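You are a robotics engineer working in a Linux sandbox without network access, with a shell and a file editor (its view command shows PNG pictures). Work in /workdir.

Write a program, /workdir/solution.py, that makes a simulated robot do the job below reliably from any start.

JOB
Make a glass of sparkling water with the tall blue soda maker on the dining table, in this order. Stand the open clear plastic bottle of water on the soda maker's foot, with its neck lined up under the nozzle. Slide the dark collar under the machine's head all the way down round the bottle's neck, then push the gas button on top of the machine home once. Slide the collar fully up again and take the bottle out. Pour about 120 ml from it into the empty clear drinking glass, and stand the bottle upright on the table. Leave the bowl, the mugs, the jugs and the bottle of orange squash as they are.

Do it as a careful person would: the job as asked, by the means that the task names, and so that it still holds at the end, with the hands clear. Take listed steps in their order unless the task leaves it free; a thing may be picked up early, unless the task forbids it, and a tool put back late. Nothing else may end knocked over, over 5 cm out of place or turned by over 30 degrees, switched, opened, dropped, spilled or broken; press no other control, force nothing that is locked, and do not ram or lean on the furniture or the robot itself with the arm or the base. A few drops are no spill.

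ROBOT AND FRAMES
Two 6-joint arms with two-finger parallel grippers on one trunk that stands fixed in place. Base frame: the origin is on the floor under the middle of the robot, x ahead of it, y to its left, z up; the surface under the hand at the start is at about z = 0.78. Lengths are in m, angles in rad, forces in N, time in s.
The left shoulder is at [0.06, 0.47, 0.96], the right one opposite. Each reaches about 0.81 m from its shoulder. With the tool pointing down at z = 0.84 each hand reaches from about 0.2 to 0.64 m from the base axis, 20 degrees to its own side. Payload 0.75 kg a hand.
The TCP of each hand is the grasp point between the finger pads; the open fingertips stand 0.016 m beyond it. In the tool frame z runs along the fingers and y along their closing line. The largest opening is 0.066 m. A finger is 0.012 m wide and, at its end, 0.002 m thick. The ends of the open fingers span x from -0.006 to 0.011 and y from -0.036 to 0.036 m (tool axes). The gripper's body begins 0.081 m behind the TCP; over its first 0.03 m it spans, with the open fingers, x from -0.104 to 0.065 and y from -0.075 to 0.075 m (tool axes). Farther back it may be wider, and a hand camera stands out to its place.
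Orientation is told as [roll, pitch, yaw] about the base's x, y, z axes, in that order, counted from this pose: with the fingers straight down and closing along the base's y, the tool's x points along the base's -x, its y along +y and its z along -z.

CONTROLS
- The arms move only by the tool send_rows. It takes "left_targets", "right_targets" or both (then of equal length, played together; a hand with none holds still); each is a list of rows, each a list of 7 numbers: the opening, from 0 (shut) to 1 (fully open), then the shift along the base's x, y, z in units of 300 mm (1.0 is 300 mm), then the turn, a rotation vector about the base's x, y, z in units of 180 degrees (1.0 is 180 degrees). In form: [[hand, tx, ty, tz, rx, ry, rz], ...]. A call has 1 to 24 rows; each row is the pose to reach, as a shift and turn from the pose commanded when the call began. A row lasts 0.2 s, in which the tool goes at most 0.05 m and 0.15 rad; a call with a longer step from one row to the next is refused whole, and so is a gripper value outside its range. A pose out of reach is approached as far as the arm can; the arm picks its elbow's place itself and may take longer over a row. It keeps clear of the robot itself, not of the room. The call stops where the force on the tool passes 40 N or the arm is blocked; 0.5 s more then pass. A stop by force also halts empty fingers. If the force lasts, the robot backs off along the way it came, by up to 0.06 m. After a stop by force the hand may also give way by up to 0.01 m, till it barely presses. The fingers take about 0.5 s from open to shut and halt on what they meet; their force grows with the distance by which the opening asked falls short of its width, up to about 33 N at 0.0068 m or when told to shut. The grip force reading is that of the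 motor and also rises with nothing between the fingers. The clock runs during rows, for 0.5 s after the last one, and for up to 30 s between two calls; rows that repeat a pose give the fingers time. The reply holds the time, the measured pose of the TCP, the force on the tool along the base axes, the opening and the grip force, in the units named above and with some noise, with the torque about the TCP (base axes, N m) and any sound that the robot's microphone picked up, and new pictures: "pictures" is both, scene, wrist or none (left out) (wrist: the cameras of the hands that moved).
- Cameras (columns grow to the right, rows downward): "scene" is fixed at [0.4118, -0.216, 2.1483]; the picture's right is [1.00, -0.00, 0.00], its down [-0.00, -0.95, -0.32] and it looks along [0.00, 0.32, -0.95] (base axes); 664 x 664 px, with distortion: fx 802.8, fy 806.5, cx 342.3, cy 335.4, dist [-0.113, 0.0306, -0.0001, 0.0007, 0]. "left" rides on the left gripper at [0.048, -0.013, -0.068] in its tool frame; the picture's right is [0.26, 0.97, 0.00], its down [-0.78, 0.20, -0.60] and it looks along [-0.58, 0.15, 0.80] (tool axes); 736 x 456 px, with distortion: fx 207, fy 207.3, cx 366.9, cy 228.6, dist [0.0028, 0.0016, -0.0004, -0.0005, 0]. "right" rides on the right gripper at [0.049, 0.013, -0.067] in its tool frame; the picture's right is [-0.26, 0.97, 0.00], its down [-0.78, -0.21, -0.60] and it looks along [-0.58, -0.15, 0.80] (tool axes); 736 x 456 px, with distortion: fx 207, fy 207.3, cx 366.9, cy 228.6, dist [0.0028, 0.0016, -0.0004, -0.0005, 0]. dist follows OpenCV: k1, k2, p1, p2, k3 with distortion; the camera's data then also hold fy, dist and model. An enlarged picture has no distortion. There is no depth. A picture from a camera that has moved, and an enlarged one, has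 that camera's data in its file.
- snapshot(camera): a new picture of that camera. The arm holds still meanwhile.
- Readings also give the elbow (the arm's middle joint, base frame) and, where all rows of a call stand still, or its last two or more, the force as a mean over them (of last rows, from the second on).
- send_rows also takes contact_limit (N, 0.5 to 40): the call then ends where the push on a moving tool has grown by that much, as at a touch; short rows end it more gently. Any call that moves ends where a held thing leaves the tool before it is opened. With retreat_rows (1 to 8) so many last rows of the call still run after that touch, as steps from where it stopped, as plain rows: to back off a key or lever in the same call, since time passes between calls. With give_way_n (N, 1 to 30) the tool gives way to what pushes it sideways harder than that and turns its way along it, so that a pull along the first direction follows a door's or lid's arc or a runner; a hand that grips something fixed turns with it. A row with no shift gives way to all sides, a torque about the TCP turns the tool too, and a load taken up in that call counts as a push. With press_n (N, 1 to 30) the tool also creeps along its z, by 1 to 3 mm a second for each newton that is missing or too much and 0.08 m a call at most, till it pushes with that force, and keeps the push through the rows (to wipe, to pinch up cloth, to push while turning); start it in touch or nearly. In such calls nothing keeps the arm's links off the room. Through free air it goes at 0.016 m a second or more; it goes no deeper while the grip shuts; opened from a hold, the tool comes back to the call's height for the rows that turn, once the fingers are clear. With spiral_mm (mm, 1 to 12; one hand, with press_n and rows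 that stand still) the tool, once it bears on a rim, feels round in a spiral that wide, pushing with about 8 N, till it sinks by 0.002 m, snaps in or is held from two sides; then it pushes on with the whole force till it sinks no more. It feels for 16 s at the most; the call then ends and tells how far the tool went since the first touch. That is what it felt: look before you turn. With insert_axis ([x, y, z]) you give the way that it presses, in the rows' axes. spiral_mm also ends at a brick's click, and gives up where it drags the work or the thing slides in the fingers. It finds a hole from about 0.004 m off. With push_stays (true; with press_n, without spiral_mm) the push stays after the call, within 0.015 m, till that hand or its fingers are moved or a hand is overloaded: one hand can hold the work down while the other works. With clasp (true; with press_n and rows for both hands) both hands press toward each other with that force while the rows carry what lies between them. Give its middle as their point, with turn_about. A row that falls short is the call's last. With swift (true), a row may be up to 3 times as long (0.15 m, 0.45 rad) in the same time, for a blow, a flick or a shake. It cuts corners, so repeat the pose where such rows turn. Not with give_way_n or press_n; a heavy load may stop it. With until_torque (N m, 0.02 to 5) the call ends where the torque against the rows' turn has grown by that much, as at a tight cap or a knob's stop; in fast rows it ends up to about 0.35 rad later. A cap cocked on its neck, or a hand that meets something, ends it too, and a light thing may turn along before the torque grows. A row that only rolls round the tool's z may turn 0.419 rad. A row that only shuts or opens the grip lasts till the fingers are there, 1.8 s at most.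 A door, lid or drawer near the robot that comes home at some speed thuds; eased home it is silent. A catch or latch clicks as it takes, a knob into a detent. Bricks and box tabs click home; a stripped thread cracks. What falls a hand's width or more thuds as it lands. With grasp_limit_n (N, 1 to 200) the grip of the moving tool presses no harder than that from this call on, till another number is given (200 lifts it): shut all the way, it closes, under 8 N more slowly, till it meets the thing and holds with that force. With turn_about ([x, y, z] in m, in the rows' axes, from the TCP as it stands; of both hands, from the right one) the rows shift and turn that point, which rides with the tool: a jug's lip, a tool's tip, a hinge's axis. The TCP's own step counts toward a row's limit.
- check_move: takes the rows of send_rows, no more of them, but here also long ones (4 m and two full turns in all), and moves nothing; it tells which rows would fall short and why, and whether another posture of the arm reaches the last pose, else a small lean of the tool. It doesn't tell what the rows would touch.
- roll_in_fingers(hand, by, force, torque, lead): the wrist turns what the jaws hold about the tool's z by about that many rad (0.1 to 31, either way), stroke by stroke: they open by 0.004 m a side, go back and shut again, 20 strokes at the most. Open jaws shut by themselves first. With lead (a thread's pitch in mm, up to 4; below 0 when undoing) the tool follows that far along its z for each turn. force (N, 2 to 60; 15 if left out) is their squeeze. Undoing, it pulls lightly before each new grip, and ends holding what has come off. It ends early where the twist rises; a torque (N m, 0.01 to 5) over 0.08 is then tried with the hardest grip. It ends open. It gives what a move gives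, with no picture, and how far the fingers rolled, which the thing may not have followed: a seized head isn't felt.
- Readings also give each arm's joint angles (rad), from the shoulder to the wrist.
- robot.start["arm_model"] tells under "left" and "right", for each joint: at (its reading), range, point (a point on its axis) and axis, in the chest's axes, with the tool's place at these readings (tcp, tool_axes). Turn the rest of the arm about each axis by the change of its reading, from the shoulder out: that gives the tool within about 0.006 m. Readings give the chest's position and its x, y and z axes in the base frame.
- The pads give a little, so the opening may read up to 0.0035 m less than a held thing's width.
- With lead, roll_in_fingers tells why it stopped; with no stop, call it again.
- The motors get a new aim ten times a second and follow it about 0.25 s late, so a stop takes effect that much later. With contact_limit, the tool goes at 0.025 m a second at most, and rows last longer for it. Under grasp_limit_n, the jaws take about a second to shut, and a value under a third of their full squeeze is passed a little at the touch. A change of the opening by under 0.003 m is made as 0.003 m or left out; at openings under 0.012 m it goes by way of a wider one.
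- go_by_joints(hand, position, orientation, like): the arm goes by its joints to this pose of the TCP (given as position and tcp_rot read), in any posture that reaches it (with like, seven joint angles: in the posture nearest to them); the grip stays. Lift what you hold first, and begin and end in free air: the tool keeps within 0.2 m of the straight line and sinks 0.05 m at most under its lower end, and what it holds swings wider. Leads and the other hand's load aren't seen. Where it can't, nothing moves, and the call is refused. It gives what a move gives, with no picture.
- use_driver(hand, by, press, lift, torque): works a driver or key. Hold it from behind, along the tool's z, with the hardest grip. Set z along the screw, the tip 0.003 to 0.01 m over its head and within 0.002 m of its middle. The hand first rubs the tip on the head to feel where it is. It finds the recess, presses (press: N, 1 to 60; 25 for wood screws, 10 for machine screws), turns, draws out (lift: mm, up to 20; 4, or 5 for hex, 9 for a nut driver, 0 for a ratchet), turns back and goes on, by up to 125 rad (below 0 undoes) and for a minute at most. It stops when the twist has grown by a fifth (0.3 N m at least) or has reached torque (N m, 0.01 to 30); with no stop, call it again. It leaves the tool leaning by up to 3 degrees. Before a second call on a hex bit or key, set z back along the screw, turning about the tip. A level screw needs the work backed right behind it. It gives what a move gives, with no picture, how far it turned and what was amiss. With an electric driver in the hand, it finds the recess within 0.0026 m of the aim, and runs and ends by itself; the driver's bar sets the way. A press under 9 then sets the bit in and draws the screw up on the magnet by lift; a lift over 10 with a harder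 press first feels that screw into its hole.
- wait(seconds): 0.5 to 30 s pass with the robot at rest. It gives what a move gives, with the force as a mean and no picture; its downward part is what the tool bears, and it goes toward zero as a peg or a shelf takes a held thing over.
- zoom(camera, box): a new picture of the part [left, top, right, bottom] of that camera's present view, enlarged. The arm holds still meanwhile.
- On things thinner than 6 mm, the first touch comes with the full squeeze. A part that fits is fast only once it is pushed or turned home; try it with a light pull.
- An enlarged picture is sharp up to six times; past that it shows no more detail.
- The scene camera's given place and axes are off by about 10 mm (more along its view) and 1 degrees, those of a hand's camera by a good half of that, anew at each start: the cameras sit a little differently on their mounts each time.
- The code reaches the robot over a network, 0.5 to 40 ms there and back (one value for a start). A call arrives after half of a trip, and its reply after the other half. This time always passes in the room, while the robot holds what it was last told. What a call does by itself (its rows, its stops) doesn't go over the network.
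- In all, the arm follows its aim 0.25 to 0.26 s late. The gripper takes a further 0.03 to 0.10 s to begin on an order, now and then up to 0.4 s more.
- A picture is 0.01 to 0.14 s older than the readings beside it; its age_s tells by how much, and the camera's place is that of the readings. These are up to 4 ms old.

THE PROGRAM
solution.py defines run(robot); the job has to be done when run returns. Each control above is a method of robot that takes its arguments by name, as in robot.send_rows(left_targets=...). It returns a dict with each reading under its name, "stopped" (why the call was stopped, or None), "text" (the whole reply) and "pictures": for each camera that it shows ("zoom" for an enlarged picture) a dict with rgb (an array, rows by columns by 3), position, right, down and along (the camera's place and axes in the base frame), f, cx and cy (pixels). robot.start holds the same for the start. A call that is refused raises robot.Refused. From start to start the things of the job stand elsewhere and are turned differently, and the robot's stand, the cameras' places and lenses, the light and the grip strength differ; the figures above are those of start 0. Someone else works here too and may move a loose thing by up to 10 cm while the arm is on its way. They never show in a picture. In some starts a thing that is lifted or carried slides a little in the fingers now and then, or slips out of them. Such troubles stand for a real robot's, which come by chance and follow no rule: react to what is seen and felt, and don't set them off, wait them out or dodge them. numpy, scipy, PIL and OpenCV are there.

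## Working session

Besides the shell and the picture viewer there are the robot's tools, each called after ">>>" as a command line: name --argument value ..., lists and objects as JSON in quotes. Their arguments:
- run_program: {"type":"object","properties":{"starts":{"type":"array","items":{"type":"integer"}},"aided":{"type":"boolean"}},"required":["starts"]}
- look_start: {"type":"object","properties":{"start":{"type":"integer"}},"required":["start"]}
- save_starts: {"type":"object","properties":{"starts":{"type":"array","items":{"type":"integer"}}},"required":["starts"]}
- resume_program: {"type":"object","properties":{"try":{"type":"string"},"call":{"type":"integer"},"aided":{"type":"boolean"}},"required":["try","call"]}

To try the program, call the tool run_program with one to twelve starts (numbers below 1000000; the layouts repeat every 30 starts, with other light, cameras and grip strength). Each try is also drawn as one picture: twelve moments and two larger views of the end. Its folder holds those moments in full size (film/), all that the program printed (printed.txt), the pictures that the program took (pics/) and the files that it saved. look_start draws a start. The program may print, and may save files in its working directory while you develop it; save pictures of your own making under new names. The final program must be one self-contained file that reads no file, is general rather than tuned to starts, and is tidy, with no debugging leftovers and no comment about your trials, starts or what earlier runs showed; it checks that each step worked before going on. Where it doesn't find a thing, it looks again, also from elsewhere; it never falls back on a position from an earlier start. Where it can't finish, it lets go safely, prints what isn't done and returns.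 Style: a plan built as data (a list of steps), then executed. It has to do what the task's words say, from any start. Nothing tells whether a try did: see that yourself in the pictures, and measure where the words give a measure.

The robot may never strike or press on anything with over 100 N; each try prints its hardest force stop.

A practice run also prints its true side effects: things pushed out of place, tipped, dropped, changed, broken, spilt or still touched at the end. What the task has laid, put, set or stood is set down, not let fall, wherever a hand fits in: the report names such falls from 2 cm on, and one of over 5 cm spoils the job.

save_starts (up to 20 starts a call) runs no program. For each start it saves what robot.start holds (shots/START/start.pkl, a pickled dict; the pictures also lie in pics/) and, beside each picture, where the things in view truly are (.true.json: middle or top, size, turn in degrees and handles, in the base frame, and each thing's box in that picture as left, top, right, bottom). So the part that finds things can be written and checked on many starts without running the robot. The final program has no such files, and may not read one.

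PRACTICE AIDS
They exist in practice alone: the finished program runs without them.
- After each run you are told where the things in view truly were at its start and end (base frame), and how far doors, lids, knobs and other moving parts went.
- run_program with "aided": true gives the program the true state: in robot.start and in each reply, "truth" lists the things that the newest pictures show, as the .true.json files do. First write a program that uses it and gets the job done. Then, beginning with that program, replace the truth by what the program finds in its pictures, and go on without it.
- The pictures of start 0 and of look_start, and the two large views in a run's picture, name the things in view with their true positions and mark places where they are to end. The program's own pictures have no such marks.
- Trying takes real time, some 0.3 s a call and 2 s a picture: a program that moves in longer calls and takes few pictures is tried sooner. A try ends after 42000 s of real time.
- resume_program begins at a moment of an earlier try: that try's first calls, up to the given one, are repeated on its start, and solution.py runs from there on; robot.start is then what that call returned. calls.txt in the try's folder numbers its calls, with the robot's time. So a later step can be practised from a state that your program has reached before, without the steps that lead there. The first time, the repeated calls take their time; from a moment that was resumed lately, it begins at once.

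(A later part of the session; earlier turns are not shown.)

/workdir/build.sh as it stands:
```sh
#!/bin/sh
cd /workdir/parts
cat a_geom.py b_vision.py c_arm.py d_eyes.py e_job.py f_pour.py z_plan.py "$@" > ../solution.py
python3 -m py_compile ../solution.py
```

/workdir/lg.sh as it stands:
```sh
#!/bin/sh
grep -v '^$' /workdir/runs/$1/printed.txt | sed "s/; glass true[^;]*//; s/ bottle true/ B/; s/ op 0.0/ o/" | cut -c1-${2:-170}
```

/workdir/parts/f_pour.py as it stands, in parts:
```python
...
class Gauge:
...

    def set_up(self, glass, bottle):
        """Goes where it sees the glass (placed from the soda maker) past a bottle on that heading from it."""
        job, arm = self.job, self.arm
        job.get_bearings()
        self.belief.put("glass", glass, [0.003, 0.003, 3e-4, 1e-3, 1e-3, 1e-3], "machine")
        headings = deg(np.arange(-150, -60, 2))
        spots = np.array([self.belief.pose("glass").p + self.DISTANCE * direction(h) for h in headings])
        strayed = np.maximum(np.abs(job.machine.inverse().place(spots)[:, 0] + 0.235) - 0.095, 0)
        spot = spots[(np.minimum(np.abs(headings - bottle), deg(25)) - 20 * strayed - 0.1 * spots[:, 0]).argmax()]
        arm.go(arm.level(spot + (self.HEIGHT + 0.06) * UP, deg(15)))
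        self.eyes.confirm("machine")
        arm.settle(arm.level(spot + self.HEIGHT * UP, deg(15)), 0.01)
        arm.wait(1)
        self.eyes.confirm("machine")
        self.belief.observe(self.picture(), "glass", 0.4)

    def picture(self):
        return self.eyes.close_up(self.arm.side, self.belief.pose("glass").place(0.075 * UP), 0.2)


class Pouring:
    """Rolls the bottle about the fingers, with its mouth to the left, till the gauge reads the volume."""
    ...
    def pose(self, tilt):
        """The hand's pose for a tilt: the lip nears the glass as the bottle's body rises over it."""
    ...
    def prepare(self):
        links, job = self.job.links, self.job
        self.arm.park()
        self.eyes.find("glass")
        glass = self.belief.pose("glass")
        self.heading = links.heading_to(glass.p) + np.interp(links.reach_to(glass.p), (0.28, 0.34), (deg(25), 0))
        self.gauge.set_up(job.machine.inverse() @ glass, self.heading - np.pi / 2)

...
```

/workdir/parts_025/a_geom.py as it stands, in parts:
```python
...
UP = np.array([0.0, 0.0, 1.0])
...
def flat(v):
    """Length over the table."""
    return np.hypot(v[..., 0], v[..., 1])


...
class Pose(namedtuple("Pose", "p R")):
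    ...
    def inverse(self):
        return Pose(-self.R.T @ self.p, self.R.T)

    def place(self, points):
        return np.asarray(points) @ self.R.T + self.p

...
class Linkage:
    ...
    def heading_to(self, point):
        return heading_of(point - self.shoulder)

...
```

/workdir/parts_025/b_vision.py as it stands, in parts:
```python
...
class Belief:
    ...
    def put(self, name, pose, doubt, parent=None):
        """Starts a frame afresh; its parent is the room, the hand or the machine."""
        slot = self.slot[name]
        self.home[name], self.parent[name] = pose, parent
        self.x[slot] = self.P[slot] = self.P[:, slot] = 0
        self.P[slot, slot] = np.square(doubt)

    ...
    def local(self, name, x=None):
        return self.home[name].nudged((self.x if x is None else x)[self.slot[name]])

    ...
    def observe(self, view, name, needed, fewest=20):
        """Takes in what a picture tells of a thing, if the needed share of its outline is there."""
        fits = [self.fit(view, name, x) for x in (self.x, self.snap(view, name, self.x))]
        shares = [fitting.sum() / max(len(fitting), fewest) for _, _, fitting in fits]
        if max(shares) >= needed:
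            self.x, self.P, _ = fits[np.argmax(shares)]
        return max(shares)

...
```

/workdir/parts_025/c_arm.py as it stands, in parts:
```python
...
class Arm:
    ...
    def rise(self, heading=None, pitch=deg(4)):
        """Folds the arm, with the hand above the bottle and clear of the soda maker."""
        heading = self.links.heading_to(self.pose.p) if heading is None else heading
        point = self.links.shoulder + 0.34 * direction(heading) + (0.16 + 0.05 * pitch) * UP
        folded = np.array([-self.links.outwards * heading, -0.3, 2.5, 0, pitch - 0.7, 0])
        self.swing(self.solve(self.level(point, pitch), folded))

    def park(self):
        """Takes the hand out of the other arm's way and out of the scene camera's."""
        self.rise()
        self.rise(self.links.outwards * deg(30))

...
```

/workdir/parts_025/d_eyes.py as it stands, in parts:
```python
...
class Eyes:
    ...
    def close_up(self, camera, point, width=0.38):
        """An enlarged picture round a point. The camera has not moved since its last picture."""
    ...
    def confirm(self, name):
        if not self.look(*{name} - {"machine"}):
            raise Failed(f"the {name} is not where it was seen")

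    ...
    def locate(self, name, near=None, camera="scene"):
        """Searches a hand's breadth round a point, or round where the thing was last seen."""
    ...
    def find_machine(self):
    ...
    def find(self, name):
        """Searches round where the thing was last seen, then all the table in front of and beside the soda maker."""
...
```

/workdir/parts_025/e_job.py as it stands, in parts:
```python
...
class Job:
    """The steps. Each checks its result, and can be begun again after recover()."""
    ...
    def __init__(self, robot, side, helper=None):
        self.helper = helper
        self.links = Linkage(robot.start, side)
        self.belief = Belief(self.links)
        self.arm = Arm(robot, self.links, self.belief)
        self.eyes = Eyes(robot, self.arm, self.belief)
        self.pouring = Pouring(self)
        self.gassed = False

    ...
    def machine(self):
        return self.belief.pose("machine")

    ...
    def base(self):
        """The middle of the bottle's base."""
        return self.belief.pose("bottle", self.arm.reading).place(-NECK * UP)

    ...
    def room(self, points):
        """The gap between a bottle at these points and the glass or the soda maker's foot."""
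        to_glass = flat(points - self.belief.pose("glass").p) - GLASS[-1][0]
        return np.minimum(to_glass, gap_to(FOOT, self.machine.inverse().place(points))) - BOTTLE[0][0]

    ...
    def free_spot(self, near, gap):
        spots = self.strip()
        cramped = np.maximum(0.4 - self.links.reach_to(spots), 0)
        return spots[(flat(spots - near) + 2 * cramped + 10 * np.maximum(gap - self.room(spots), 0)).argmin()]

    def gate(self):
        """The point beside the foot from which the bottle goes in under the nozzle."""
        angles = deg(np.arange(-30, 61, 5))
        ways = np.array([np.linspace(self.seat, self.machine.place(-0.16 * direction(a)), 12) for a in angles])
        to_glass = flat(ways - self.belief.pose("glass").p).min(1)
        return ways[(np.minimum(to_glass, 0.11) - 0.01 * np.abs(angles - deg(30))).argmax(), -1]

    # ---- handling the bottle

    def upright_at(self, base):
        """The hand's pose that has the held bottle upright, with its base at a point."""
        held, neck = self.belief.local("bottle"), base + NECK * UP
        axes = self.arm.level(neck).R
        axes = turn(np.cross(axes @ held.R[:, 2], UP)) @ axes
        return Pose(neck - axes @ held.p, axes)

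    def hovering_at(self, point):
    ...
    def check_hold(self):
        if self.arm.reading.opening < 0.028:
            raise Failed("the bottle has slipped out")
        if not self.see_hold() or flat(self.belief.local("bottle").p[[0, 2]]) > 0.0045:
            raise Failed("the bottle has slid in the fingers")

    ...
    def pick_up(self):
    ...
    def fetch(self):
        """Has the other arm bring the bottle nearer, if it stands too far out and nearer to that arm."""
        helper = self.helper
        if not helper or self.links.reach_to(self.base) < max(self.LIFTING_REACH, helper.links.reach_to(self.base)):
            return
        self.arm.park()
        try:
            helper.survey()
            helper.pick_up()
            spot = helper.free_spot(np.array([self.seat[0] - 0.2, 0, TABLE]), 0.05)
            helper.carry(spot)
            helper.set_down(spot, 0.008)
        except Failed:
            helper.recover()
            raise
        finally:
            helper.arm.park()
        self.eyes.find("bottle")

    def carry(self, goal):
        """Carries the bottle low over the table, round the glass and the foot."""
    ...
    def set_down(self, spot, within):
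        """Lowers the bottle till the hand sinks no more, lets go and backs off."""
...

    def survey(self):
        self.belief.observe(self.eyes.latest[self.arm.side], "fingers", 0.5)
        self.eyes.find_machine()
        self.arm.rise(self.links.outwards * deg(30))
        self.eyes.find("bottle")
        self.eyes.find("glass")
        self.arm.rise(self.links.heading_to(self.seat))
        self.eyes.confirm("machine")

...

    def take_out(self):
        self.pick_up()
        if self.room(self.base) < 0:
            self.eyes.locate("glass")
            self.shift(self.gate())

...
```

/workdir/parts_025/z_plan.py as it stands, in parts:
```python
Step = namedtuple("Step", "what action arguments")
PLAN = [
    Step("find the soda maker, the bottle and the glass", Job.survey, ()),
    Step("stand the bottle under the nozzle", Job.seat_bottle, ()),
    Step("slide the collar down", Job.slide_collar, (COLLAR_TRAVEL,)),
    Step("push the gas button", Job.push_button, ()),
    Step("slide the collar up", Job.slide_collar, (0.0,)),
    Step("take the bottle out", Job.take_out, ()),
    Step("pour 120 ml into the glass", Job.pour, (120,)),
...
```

```bash
cd /workdir; for r in 022_start2 022_start21 022_start6 022_start7 023_start0 023_start2 024_start17 024_start21 025_start10 025_start22 025_start6; do echo $r; grep -o "held \[[^]]*\] \[[^]]*\]" runs/$r/printed.txt | sed 's/held //' | awk 'NR==1||NR%5==0' | tr '\n' ';' | cut -c1-260; echo; done; ./lg.sh 023_start0 200 | sed -n 30,75p
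```

```text
022_start2
[-1.0, -0.7, -0.7] [0.8, 0.5];[0.2, -0.2, -3.9] [0.4, -0.1];[1.1, -0.4, -3.5] [0.9, -0.9];[0.1, -0.3, -0.6] [0.0, -0.4];[0.0, -0.4, -0.7] [0.1, -0.6];[-0.3, -0.3, -0.9] [-0.3, -0.0];

022_start21
[-1.0, -0.6, -0.3] [-1.3, 0.1];[-1.0, -0.5, -0.4] [-1.4, 0.8];[-2.0, -0.2, 0.4] [0.2, 1.1];[1.1, 0.0, -0.6] [0.4, -0.0];[-0.0, 0.2, 0.1] [0.8, -0.1];[2.8, 0.3, -5.1] [0.6, -1.2];[-0.3, 0.3, -1.6] [1.1, -0.6];[0.4, -0.2, -2.3] [0.5, 0.4];[0.9, -0.2, -2.5] [0.6,

022_start6
[-0.9, 0.2, -0.9] [0.3, -0.3];[-0.2, 0.4, -1.5] [-0.2, -1.8];[1.3, 0.1, -1.7] [-0.8, -1.7];[2.3, 0.4, -2.5] [-0.6, -2.6];[1.6, 0.1, -1.2] [-0.4, -1.8];[-0.2, 0.1, -0.6] [-0.1, -0.8];[-1.2, 0.4, -0.9] [0.8, -0.8];

022_start7
[-0.6, -0.1, -0.0] [0.4, -0.0];[-0.6, -0.1, -0.6] [0.1, 0.3];[-0.3, -0.3, -0.8] [0.4, -0.6];[-0.5, -0.3, -1.2] [0.2, -1.2];[-0.3, -0.5, -1.6] [0.2, -1.9];[-1.1, -0.3, -1.0] [-0.1, -0.6];[-1.4, -0.8, -0.9] [-0.4, -0.9];[-1.2, -0.8, -1.8] [-0.8, -1.3];[-0.5, -0.

023_start0
[0.6, -0.1, -0.9] [0.1, -0.2];[0.4, 0.0, -1.1] [0.5, -0.2];[0.6, -0.4, -0.9] [0.2, -0.2];[0.7, -1.0, -1.2] [-0.3, -0.7];[0.4, -0.6, -1.1] [-0.5, -0.2];

023_start2
[-2.0, -0.5, -1.3] [-0.3, 0.3];[-2.1, -0.8, -0.9] [-0.5, -0.3];[-1.8, -1.8, -2.2] [-1.3, -1.1];[-2.0, -1.9, -2.9] [-1.4, -1.5];

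024_start17
[-2.1, 0.3, -1.2] [-0.0, 0.2];[-3.0, -0.0, 0.1] [1.0, 0.8];[-2.0, -0.3, -2.3] [-0.2, 0.2];[-1.9, -0.5, -3.4] [-0.8, 1.7];

024_start21
[-0.5, -0.3, -0.8] [-0.4, -0.7];[-0.4, -0.4, -0.7] [-0.2, -1.2];[-1.3, -0.0, 0.2] [0.3, -0.3];[-0.9, -0.5, -0.6] [-0.7, 1.6];[-1.5, -0.4, -0.4] [-0.7, 0.2];

025_start10
[0.1, -0.2, -0.4] [0.1, -0.2];[-1.8, 0.3, 0.5] [0.5, 0.3];[-2.9, 0.5, 1.2] [0.9, 1.6];[-1.9, 0.1, 0.8] [0.9, 0.6];[-2.1, -0.2, 0.2] [0.2, 0.4];

025_start22
[-0.4, -0.1, -1.3] [0.5, -0.2];[-0.5, 0.2, -0.6] [-0.2, -0.4];[1.5, -0.5, -1.0] [0.5, -0.2];[1.0, -0.4, -0.8] [-0.1, 0.7];[0.8, -0.4, -1.0] [-0.1, 2.1];

025_start6
[1.0, 0.0, -0.9] [0.1, -0.8];[1.0, -0.0, -1.0] [0.0, -1.3];[-0.7, -0.3, -1.6] [-0.4, -1.0];[-1.3, -1.0, -0.3] [-0.7, 0.0];[-0.9, -1.4, -1.9] [-0.9, -0.2];

   32 look ('bottle',) -> 1.0 [0.75, 0.69] base [-232.2, -211.3, 18.5] held [0.6, -0.1, -0.9] [0.1, -0.2] lean [0.5, -0.5] B [-228.0, -211.0, 133.0] tilt 1 err [-3.2, -1.4, -0.5]; collar 0.0006/-0.000
   33 locate ('glass',) -> 1.0 [0.97, 0.97, 0.97] held [0.6, -0.1, -0.9] [0.1, -0.2] lean [0.5, -0.5] B [-228.0, -211.0, 134.0] tilt 1 err [-3.2, -1.4, -1.5]; collar 0.0006/-0.0000
34 t30 move<settle<carry<pour [-232.2, -212.8, 241.9] F[11, -15, -10] pitch 0.5 roll 3.4 o348
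35 t32 move<carry<pour [-205.5, -124.1, 242.8] F[10, -14, -11] pitch 0.3 roll 3.9 o348
   36 look ('bottle',) -> 1.0 [0.96, 0.75] base [-198.4, -124.7, 24.3] held [0.8, 0.1, -1.0] [-0.1, -0.4] lean [-0.2, -0.1] B [-201.0, -121.0, 140.0] tilt 0 err [2.1, -3.8, -1.7]; collar 0.0006/-0.000
37 t34 move<carry<pour [-178.2, -34.9, 242.7] F[11, -11, -11] pitch 0.3 roll 3.9 o348
   38 look ('bottle',) -> 1.0 [0.94, 0.69] base [-176.2, -36.1, 27.4] held [0.4, -0.1, -1.1] [1.1, -0.8] lean [-0.5, 0.9] B [-179.0, -31.0, 140.0] tilt 0 err [1.8, -3.3, 1.4]; collar 0.0006/-0.0000
39 t37 move<carry<pour [-153.2, 53.2, 244.0] F[13, -7, -10] pitch 1.0 roll 3.9 o348
   40 look ('bottle',) -> 1.0 [0.8, 0.65] base [-158.8, 59.0, 24.4] held [0.4, 0.0, -1.1] [0.5, -0.2] lean [0.8, -0.7] B [-155.0, 58.0, 138.0] tilt 1 err [-2.3, -0.5, 0.3]; collar 0.0006/-0.0000
41 t39 move<carry<pour [-127.9, 142.7, 242.2] F[1, 0, 5] pitch 0.6 roll 4.1 o348
   42 look ('bottle',) -> 1.0 [0.92, 0.67] base [-132.2, 142.5, 22.8] held [0.2, 0.1, -0.7] [0.5, -0.1] lean [0.8, 0.2] B [-125.0, 144.0, 138.0] tilt 0 err [-5.6, -1.2, -1.2]; collar 0.0006/-0.0000
43 t41 move<carry<pour [-67.9, 123.0, 245.4] F[-14, 6, -2] pitch -0.2 roll 3.6 o348
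   44 look ('bottle',) -> 1.0 [0.95, 0.66] base [-67.3, 121.9, 27.5] held [0.4, 0.2, -0.8] [0.4, -0.1] lean [-0.3, 0.4] B [-64.0, 124.0, 141.0] tilt 1 err [-3.8, -1.4, 0.5]; collar 0.0006/-0.0000
45 t44 move<pour [-66.4, 123.6, 242.9] F[-12, 7, 0] pitch 0.3 roll 3.9 o348
46 t47 tip_to<_t<pour [-65.1, 167.4, 244.9] F[3, -2, 4] pitch -0.2 roll 31.7 o348
   47 look ('bottle',) -> 1.0 [0.78, 0.64] base [-70.7, 62.8, 50.4] held [-0.1, 0.1, -1.2] [0.4, 0.0] lean [0.4, 27.3] B [-63.0, 118.0, 152.0] tilt 28 err [-5.4, -1.0, -1.3]; collar 0.0006/-0.0000
48 t50 tip_to<_t<pour [-64.0, 197.7, 216.6] F[4, -2, 4] pitch -0.3 roll 50.9 o348
   52 look ('bottle',) -> 1.0 [1.0, 0.74] base [-68.7, 41.3, 67.7] held [0.7, 0.0, -1.2] [-0.2, -0.1] lean [-0.1, 41.8] B [-62.0, 124.0, 145.0] tilt 46 err [-4.4, 0.4, 0.8]; collar 0.0006/-0.0000
53 t52 tip_to<_t<pour [-62.7, 222.2, 179.8] F[4, -2, 4] pitch -0.3 roll 65.6 o348
   54 look ('bottle',) -> 1.0 [0.15, 0.57] base [-70.4, 29.4, 77.2] held [0.6, -0.4, -0.9] [0.2, -0.2] lean [0.3, 50.5] B [-62.0, 131.0, 129.0] tilt 61 err [-4.9, -1.1, 1.9]; collar 0.0006/-0.0000
   55 look ('bottle',) -> 1.0 [0.15, 0.68] base [-69.7, 29.4, 76.5] held [0.9, -0.6, -0.8] [-0.0, -0.3] lean [0.2, 50.4] B [-62.0, 131.0, 128.0] tilt 61 err [-4.5, -1.3, 2.5]; collar 0.0006/-0.0000
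57 t54 tip_to<_t<draught<fill<pour [-63.0, 231.2, 147.8] F[-10, 0, 6] pitch 0.4 roll 76.1 o348
58 t55 tip_to<_t<draught<fill<pour [-62.5, 231.0, 146.3] F[-8, 1, 4] pitch -0.2 roll 78.4 o348
59 t57 draught<fill<pour [-62.1, 230.7, 146.7] F[-8, 0, 5] pitch -0.4 roll 80.4 o348
60 t59 draught<fill<pour [-62.0, 230.4, 146.9] F[-5, -1, -2] pitch -0.5 roll 80.9 o348
61 t60 draught<fill<pour [-61.9, 230.4, 146.8] F[-4, 0, -2] pitch -0.5 roll 80.9 o348
62 t62 wait<_w<draught<fill<pour [-61.7, 230.3, 146.6] F[-3, 0, -1] pitch -0.5 roll 81.0 o348
63 t64 tip_to<_t<draught<fill<pour [-64.3, 223.4, 178.0] F[12, -1, -18] pitch 0.1 roll 66.2 o348
64 t65 wait<_w<draught<fill<pour [-64.6, 223.4, 177.9] F[11, 0, -18] pitch 0.1 roll 66.2 o348
   65 look ('bottle',) -> 1.0 [0.0, 0.65] base [-72.6, 29.8, 76.4] held [0.8, -0.7, -1.1] [-0.2, -0.5] lean [0.4, 50.7] B [-65.0, 132.0, 128.0] tilt 61 err [-4.0, -1.4, 1.6]; collar 0.0006/-0.0000
67 t68 tip_to<_t<draught<fill<pour [-64.5, 230.9, 147.7] F[-10, 0, 5] pitch 0.2 roll 78.1 o348
68 t69 tip_to<_t<draught<fill<pour [-62.7, 232.7, 149.0] F[-11, 0, 5] pitch -0.0 roll 82.0 o348
69 t71 draught<fill<pour [-62.4, 232.8, 148.5] F[-8, 0, 3] pitch -0.0 roll 83.7 o348
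70 t72 draught<fill<pour [-62.2, 233.0, 148.7] F[-8, 2, 4] pitch -0.0 roll 83.8 o348
71 t72 draught<fill<pour [-62.1, 233.0, 148.8] F[-8, 0, 2] pitch -0.2 roll 84.1 o348
72 t75 wait<_w<draught<fill<pour [-61.4, 233.0, 149.0] F[-6, 0, 3] pitch -0.1 roll 84.1 o348
73 t77 tip_to<_t<draught<fill<pour [-63.5, 222.3, 177.0] F[10, -1, -18] pitch 0.6 roll 66.4 o348
74 t79 wait<_w<draught<fill<pour [-63.7, 222.2, 176.9] F[10, -1, -17] pitch 0.6 roll 66.4 o348
   75 look ('bottle',) -> 1.0 [0.0, 0.62] base [-73.1, 28.3, 76.1] held [0.7, -0.8, -1.1] [-0.2, -0.4] lean [0.7, 50.7] B [-64.0, 130.0, 127.0] tilt 62 err [-4.8, -0.8, 2.0]; collar 0.0006/-0.0000
77 t81 tip_to<_t<draught<fill<pour [-62.2, 231.6, 154.5] F[-5, 2, -6] pitch -0.7 roll 80.0 o348
78 t83 tip_to<_t<draught<fill<pour [-62.6, 231.5, 149.9] F[6, -2, 3] pitch -0.3 roll 84.2 o348
79 t84 draught<fill<pour [-63.0, 231.7, 149.1] F[2, -1, -1] pitch -0.2 roll 85.4 o348
80 t85 draught<fill<pour [-63.2, 232.9, 148.7] F[1, 0, 0] pitch -0.0 roll 86.0 o348
83 t88 wait<_w<draught<fill<pour [-63.7, 232.8, 148.0] F[0, -1, -2] pitch 0.0 roll 86.0 o348
84 t90 tip_to<_t<draught<fill<pour [-63.2, 224.6, 178.2] F[11, -1, -18] pitch 0.3 roll 66.5 o348
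85 t92 wait<_w<draught<fill<pour [-63.5, 224.5, 178.1] F[11, -1, -18] pitch 0.4 roll 66.5 o348
```

```bash
cd /workdir; python3 - <<'E'
import re
s=open('parts/e_job.py').read()
s=s.replace("        self.pouring = Pouring(self)\n","        self.pouring = helper and Pouring(self)\n")
s=s.replace("""    def survey(self):
        self.belief.observe(self.eyes.latest[self.arm.side], "fingers", 0.5)
        self.eyes.find_machine()
""","""    def get_bearings(self):
        self.belief.observe(self.eyes.latest[self.arm.side], "fingers", 0.5)
        self.eyes.find_machine()

    def survey(self):
        self.get_bearings()
""")
s=s.replace("""    def take_out(self):
        self.pick_up()
        if self.room(self.base) < 0:
            self.eyes.locate("glass")
""","""    def watch_glass(self):
        self.pouring.prepare()

    def take_out(self):
        self.pick_up()
        if self.room(self.base) < 0:
""")
s=s.replace("flat(self.belief.local(\"bottle\").p[[0, 2]]) > 0.0045","flat(self.belief.local(\"bottle\").p[[0, 2]]) > 0.008")
open('parts/e_job.py','w').write(s)
s=open('parts/f_pour.py').read().replace("(0.28, 0.34)","(0.28, 0.35)"); open('parts/f_pour.py','w').write(s)
s=open('parts/z_plan.py').read()
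s=s.replace("""    Step("take the bottle out\"""","""    Step("point the right hand's camera at the glass", Job.watch_glass, ()),
    Step("take the bottle out\"""")
open('parts/z_plan.py','w').write(s)
E
cat > parts/dev_pour.py <<'E'
def _near(job):
    job.eyes.find('bottle'); job.fetch()
def _aside(job):
    if job.base[1] < .05:
        job.pick_up(); spot = job.free_spot(job.machine.place((-.14, 0, 0)), .03); job.carry(spot); job.set_down(spot, .01)
PLAN[:] = [PLAN[0], Step('aside', _aside, ()), PLAN[5], PLAN[7], PLAN[8]]
E
cat > parts/dev_after.py <<'E'
def AFTER(job):
    """view of the glass from above"""
    job.arm.park(); job.eyes.locate('glass'); g = job.belief.pose('glass').p
    job.eyes.close_up('scene', g + .04 * UP, .25)
    job.pouring.gauge.picture()
E
./build.sh dev_log.py dev_after.py dev_pour.py; cat tools/mock.py
```

```text
"kinematic smoke test of solution.py: no physics, vision stubbed by the truth"
import sys,pickle,json,os
os.chdir('/tmp')
src=open('/workdir/solution.py').read()
G={'__name__':'solution'}; exec(compile(src.replace("print('\\n' * 1500)","pass"),'solution.py','exec'),G); globals().update({k:v for k,v in G.items() if not k.startswith('__')})
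class Limb:
    def __init__(s,start,side):
        s.K=Linkage(start,side); s.q=s.K.joints(start); s.rest=s.K.forward(s.q)[0].inverse()@tool_reading(start,side); s.cmd=s.K.forward(s.q)[0]; s.op=.066
class Robot:
    class Refused(Exception): pass
    def __init__(s,n,script=None):
        s.start=pickle.load(open(f'/workdir/shots/{n}/start.pkl','rb')); s.T={t['name']:t for t in json.load(open(f'/workdir/shots/{n}/pics/000_scene.true.json'))['things']}
        s.A={k:Limb(s.start,k) for k in ('left','right')}; s.t=0; s.n=0; s.script=script or {}; s.worst=9
        s.seat=np.array(s.T["soda maker's seat"]['top']); s.bottle=np.array(s.T['soda bottle']['centre'])
    def reply(s,text='',stopped=None):
        s.n+=1; o=dict(clock=s.t,text=text,stopped=stopped,pictures={})
        for k,a in s.A.items():
            t=a.K.forward(a.q)[0]@a.rest; q=np.array(s.start[k+'_joint angles']); q[a.K.moving]=a.q
            o.update({k+'_position':t.p.tolist(),k+'_tcp_rot':Rotation.from_matrix(t.R@FINGERS_DOWN).as_euler('xyz').tolist(),k+'_joint angles':q.tolist(),k+'_opening':a.op,k+'_ft_force':[0,0,0]})
            if a.op==.0342: s.bottle=t.p
        return o
    def send_rows(s,left_targets=None,right_targets=None):
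        rows=left_targets or right_targets; a=s.A['left' if left_targets else 'right']
        assert 1<=len(rows)<=24; o=a.cmd; last=np.zeros(6); text=''
        for r in rows:
            tw=np.r_[np.array(r[1:4])*.3,np.array(r[4:])*np.pi]; assert np.linalg.norm(tw[:3]-last[:3])<.05 and np.linalg.norm(turn_between(turn(last[3:]),turn(tw[3:])))<.15,(tw,last); last=tw
            a.cmd=o.nudged(tw); c=a.cmd; fl=TABLE+NECK+.015*(flat(c.p-s.seat)<.06); c=c.shifted(UP*max(0,fl-c.p[2])) if a.op==.0342 and c.R[2,0]<-.99 else c; c=Pose(np.r_[c.p[:2],np.clip(c.p[2],TABLE+.2465,TABLE+.3415)],c.R) if a.op==.006 else c; a.q,miss=a.K.solve(c,a.q); s.t+=.2; assert miss<.01,miss
            s.worst=min(s.worst,np.abs(a.q[:,None]-a.K.limits).min())
        p=a.cmd.p; s.t+=.5
        if r[0]>0: a.op=.066*r[0]
        elif a.op>.035: a.op=.0342 if abs(a.cmd.R[2,0])>.8 and p[2]<1.05 else .006 if p[2]<1.14 else 0
        if p[2]>1.2 and flat(p-s.seat)<.04 and a.cmd.place(FINGERTIP)[2]<1.236: text='heard: click'
        if s.script.get('slip')==s.n: a.op=0; return s.reply(stopped='the held thing left')
        if s.script.get('halt')==s.n: return s.reply(stopped='force')
        return s.reply(text)
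    def go_by_joints(s,hand,position,orientation,like):
        a=s.A[hand]; g=Pose(np.array(position),Rotation.from_euler('xyz',orientation).as_matrix()@FINGERS_DOWN)@a.rest.inverse(); a.q,miss=a.K.solve(g,np.array(like)[a.K.moving]); assert miss<.002; a.cmd=g; s.t+=3; return s.reply()
    def wait(s,seconds): s.t+=seconds; return s.reply()
    def snapshot(s,camera):
        p=dict(s.start['pictures'][camera])
        if camera!='scene':
            a=s.A[camera]; c=a.K.forward(a.q)[0]@a.rest@tool_reading(s.start,camera).inverse()@Pose(np.array(p['position']),np.array([p['right'],p['down'],p['along']]).T); p.update(position=c.p,right=c.R[:,0],down=c.R[:,1],along=c.R[:,2])
        return dict(s.reply(),pictures={camera:p})
    def zoom(s,camera,box):
        h,w=s.start['pictures'][camera]['rgb'].shape[:2]; assert 0<=box[0]<box[2]<=w and 0<=box[1]<box[3]<=h,box
        return dict(s.reply(),pictures={'zoom':s.snapshot(camera)['pictures'][camera]})
def test(n,script=None):
    r=Robot(n,script)
    def sweep(self,view,name,low,high,height=0,*a):
        p=np.array({'machine':r.seat,'bottle':r.bottle,'glass':r.T['juice glass']['centre']}[name])[:2]
        return [(1,standing(*p,height))] if np.all((p>low)&(p<high)) else []
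    Belief.sweep=sweep; Belief.fit=lambda self,view,name,x,*a,**k:(self.x,self.P,np.ones(200)); Belief.snap=lambda self,v,n,x:x
    if hasattr(Pouring,'water_level'):
        Pouring.water_level=lambda self,*a: max(.004,.004+(np.degrees(self.depth)-84.3)*.011)
    G['run'](r); print('== start',n,'t',round(r.t),'calls',r.n,'limit margin',round(r.worst,2))
if __name__=='__main__':
    for n in sys.argv[1].split(','): test(int(n),eval(sys.argv[2]) if len(sys.argv)>2 else None)
```

```bash
cd /workdir; echo 'PLAN[2:5] = []' > parts/dev_pour.py; ./build.sh dev_log.py dev_after.py dev_pour.py; python3 tools/mock.py 0,2,6,7,14,21,29 | grep "Try\|==\|Err\|File\|Not"
```

```text
Trying to stand the bottle under the nozzle: the bottle's neck is not under the nozzle.
== start 0 t 285 calls 380 limit margin 0.18
== start 2 t 229 calls 321 limit margin 0.17
Trying to stand the bottle under the nozzle: the bottle's neck is not under the nozzle.
== start 6 t 337 calls 435 limit margin 0.19
Trying to stand the bottle under the nozzle: the glass is not to be seen.
Trying to stand the bottle under the nozzle: the glass is not to be seen.
Trying to stand the bottle under the nozzle: the glass is not to be seen.
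Trying to stand the bottle under the nozzle: the glass is not to be seen.
Trying to stand the bottle under the nozzle: the glass is not to be seen.
Trying to stand the bottle under the nozzle: the glass is not to be seen.
Not done: stand the bottle under the nozzle; point the right hand's camera at the glass; take the bottle out; pour 120 ml into the glass; stand the bottle on the table.
  File "solution.py", line 1487, in run
  File "solution.py", line 1495, in AFTER
  File "solution.py", line 1287, in picture
  File "solution.py", line 488, in pose
  File "solution.py", line 482, in local
KeyError: 'glass'
== start 7 t 253 calls 1039 limit margin 0.48
Trying to stand the bottle under the nozzle: the bottle's neck is not under the nozzle.
== start 14 t 274 calls 367 limit margin 0.18
== start 21 t 235 calls 327 limit margin 0.18
== start 29 t 207 calls 306 limit margin 0.29
```

```bash
cd /workdir; python3 - <<'E'
s=open('parts/e_job.py').read()
s=s.replace("""    def get_bearings(self):
        self.belief.observe(self.eyes.latest[self.arm.side], "fingers", 0.5)
        self.eyes.find_machine()

    def survey(self):
        self.get_bearings()
""","""    def survey(self):
        self.get_bearings()
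""")
s=s.replace("""    # ---- handling the bottle
""","""    def get_bearings(self, other=None):
        \"\"\"Finds the soda maker; the places of the bottle and the glass may come from the other arm.\"\"\"
        self.belief.observe(self.eyes.latest[self.arm.side], "fingers", 0.5)
        self.eyes.find_machine()
        for name in ("bottle", "glass") if other else ():
            placed = other.machine.inverse() @ other.belief.pose(name, other.arm.reading)
            self.belief.put(name, placed, [0.003, 0.003, 3e-4, 1e-3, 1e-3, 1e-3], "machine")

    # ---- handling the bottle
""")
s=s.replace("""            helper.survey()
""","""            helper.get_bearings(self)
            helper.arm.rise(helper.links.heading_to(helper.seat))
            helper.eyes.confirm("machine")
""")
open('parts/e_job.py','w').write(s)
s=open('parts/f_pour.py').read()
s=s.replace("""    def set_up(self, glass, bottle):
        \"\"\"Goes where it sees the glass (placed from the soda maker) past a bottle on that heading from it.\"\"\"
        job, arm = self.job, self.arm
        job.get_bearings()
        self.belief.put("glass", glass, [0.003, 0.003, 3e-4, 1e-3, 1e-3, 1e-3], "machine")
""","""    def set_up(self, bottle):
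        \"\"\"Goes where it sees the glass past a bottle that lies on that heading from it.\"\"\"
        job, arm = self.job, self.arm
""")
s=s.replace("""        self.gauge.set_up(job.machine.inverse() @ glass, self.heading - np.pi / 2)""","""        job.helper.get_bearings(job)
        self.gauge.set_up(self.heading - np.pi / 2)""")
open('parts/f_pour.py','w').write(s)
E
./build.sh dev_log.py dev_after.py dev_pour.py; python3 tools/mock.py 7 | grep "Try\|==\|Err\|File\|Not"
```

```text
Trying to stand the bottle under the nozzle: the bottle's neck is not under the nozzle.
== start 7 t 325 calls 418 limit margin 0.19
```

>>> run_program --starts '[0,2]' --aided true

```text
start 0: the program ran to its end; ended at 193 s after 217 calls; force stops 0; side effects: none; picture: runs/026_start0/film.png
truly, at the start (base frame, m): soda bottle middle [0.362, -0.013, 0.894], turned 2.0 degrees; soda maker's seat top [0.59, 0.2, 0.795], turned -90.0 degrees; soda maker collar middle [0.585, 0.2, 1.15], slid to 0.0006 (shut 0.0, open 0.095); soda maker gas button middle [0.61, 0.2, 1.236], slid to -0.0 (shut 0.0, open 0.004); juice glass middle [0.521, 0.448, 0.828], turned 114.0 degrees; dining table top [0.44, -0.08, 0.78], turned 90.0 degrees
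truly, at the end (base frame, m): soda bottle middle [0.42, 0.083, 0.894], turned 13.0 degrees; soda maker's seat top [0.59, 0.2, 0.795], turned -90.0 degrees; soda maker collar middle [0.585, 0.2, 1.15], slid to 0.0007 (shut 0.0, open 0.095); soda maker gas button middle [0.61, 0.2, 1.236], slid to -0.0 (shut 0.0, open 0.004); juice glass middle [0.521, 0.448, 0.828], turned 114.0 degrees; dining table top [0.44, -0.08, 0.78], turned 90.0 degrees; soda maker middle [0.625, 0.2, 1.006], turned -90.0 degrees
truly, parts that move: soda maker collar slides from 0 (shut) to 95 (open) mm: 0.6 at the start, 0.6 to 0.7 on the way, 0.7 at the end; soda maker gas button slides from 0 (shut) to 4 (open) mm: -0 at the start, -0 to -0 on the way, -0 at the end; salad spinner crank turns from 0 (shut) to 360 (open) degrees: -0 at the start, -0 to -0 on the way, -0 at the end; salad spinner lid turns from 0 (shut) to 105 (open) degrees: -0 at the start, -0 to -0 on the way, -0 at the end; salad spinner basket turns from 0 (shut) to 360 (open) degrees: -0 at the start, -0 to -0 on the way, -0 at the end
170.0, -117.0, 114.0] tilt 0 err [-1.0, -1.2, 0.2]; glass true [-69.0, 248.0, 48.0] tilt 0 err [0.9, 0.1, -0.3]; collar 0.0007/-0.0000
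210 t187 move<let_go<set_down<stand_bottle [-278.5, -4.3, 215.9] F[8, -10, -6] pitch -0.6 roll 5.0 op 0.0658
211 t189 swing<rise<stand_bottle [-296.9, 13.7, 333.8] F[1, -2, -11] pitch 5.1 roll 7.4 op 0.0658
   212 locate ('bottle',) -> 1.0 [0.79, 0.79, 0.79] base [-171.1, -117.1, 0.1] bottle true [-170.0, -117.0, 114.0] tilt 0 err [-1.1, -0.2, 0.1]; glass true [-69.0, 248.0, 48.0] tilt 0 err [0.9, 0.1, -0.3]; collar 0.0007/-0.0000
Done: stand the bottle on the table.
213 t190 swing<rise<park<AFTER [-297.1, 13.3, 334.4] F[2, -2, -10] pitch 5.0 roll 7.4 op 0.0658
214 t192 swing<rise<park<AFTER [-236.3, 422.7, 336.7] F[-4, 0, -8] pitch 4.8 roll 7.2 op 0.0658
   215 locate ('glass',) -> 1.0 [0.87, 0.86, 0.87] bottle true [-170.0, -117.0, 114.0] tilt 0 err [-1.1, -0.2, 0.1]; glass true [-69.0, 248.0, 48.0] tilt 0 err [0.9, 0.3, -0.3]; collar 0.0007/-0.0000

start 2: the program ran to its end; ended at 203 s after 237 calls; force stops 0; side effects: none; picture: runs/026_start2/film.png
truly, at the start (base frame, m): soda bottle middle [0.355, 0.042, 0.894], turned 48.0 degrees; soda maker's seat top [0.59, 0.2, 0.795], turned -90.0 degrees; soda maker collar middle [0.585, 0.2, 1.15], slid to 0.0006 (shut 0.0, open 0.095); soda maker gas button middle [0.61, 0.2, 1.236], slid to -0.0 (shut 0.0, open 0.004); juice glass middle [0.338, 0.342, 0.828], turned 33.0 degrees; dining table top [0.44, -0.08, 0.78], turned 90.0 degrees
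truly, at the end (base frame, m): soda bottle middle [0.416, 0.078, 0.894], turned 57.0 degrees; soda maker's seat top [0.59, 0.2, 0.795], turned -90.0 degrees; soda maker collar middle [0.585, 0.2, 1.15], slid to 0.0007 (shut 0.0, open 0.095); soda maker gas button middle [0.61, 0.2, 1.236], slid to -0.0 (shut 0.0, open 0.004); juice glass middle [0.338, 0.342, 0.828], turned 32.0 degrees; dining table top [0.44, -0.08, 0.78], turned 90.0 degrees; wet lettuce leaf middle [0.689, -0.092, 0.792], turned -82.0 degrees; wet lettuce leaf middle [0.689, -0.137, 0.792], turned -80.0 degrees; green side plate middle [0.69, -0.13, 0.792], turned 90.0 degrees; wet lettuce leaf middle [0.69, -0.176, 0.794], turned -89.0 degrees; soda maker middle [0.625, 0.2, 1.006], turned -90.0 degrees; salad spinner lid middle [0.708, -0.36, 0.909], turned to -0.0 degrees (shut 0.0, open 105.0); salad spinner basket middle [0.71, -0.36, 0.828], turned to -0.0 degrees (shut 0.0, open 360.0); salad spinner middle [0.718, -0.36, 0.844], turned -90.0 degrees; bottle of squash middle [0.87, -0.07, 0.921], turned -90.0 degrees; salad spinner crank middle [0.71, -0.405, 0.942], turned to -0.0 degrees (shut 0.0, open 360.0)
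truly, parts that move: soda maker collar slides from 0 (shut) to 95 (open) mm: 0.6 at the start, 0.6 to 0.7 on the way, 0.7 at the end; soda maker gas button slides from 0 (shut) to 4 (open) mm: -0 at the start, -0 to -0 on the way, -0 at the end; salad spinner crank turns from 0 (shut) to 360 (open) degrees: -0 at the start, -0 to -0 on the way, -0 at the end; salad spinner lid turns from 0 (shut) to 105 (open) degrees: -0 at the start, -0 to -0 on the way, -0 at the end; salad spinner basket turns from 0 (shut) to 360 (open) degrees: -0 at the start, -0 to -0 on the way, -0 at the end
rue [-174.0, -122.0, 114.0] tilt 0 err [1.8, 0.0, 0.4]; glass true [-252.0, 142.0, 48.0] tilt 0 err [-2.1, 5.6, -0.1]; collar 0.0007/-0.0000
230 t198 move<let_go<set_down<stand_bottle [-276.9, -4.6, 221.1] F[7, -10, -8] pitch -1.0 roll 1.9 op 0.066
231 t199 swing<rise<stand_bottle [-281.3, 1.0, 333.2] F[3, -3, -10] pitch 5.4 roll 6.9 op 0.066
   232 locate ('bottle',) -> 1.0 [0.77, 0.77, 0.11] base [-176.7, -117.1, 0.4] bottle true [-174.0, -122.0, 114.0] tilt 0 err [-2.6, 4.9, 0.4]; glass true [-252.0, 142.0, 48.0] tilt 0 err [-2.1, 5.6, -0.1]; collar 0.0007/-0.0000
Done: stand the bottle on the table.
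233 t200 swing<rise<park<AFTER [-280.8, 1.1, 334.0] F[5, -3, -8] pitch 5.4 roll 7.1 op 0.066
234 t203 swing<rise<park<AFTER [-219.2, 425.9, 337.1] F[8, 3, -5] pitch 5.0 roll 6.8 op 0.066
   235 locate ('glass',) -> 1.0 [0.73, 0.73, 0.72] bottle true [-174.0, -122.0, 114.0] tilt 0 err [-2.6, 4.9, 0.4]; glass true [-252.0, 142.0, 48.0] tilt 0 err [-2.3, 5.4, -0.1]; collar 0.0007/-0.0000
```

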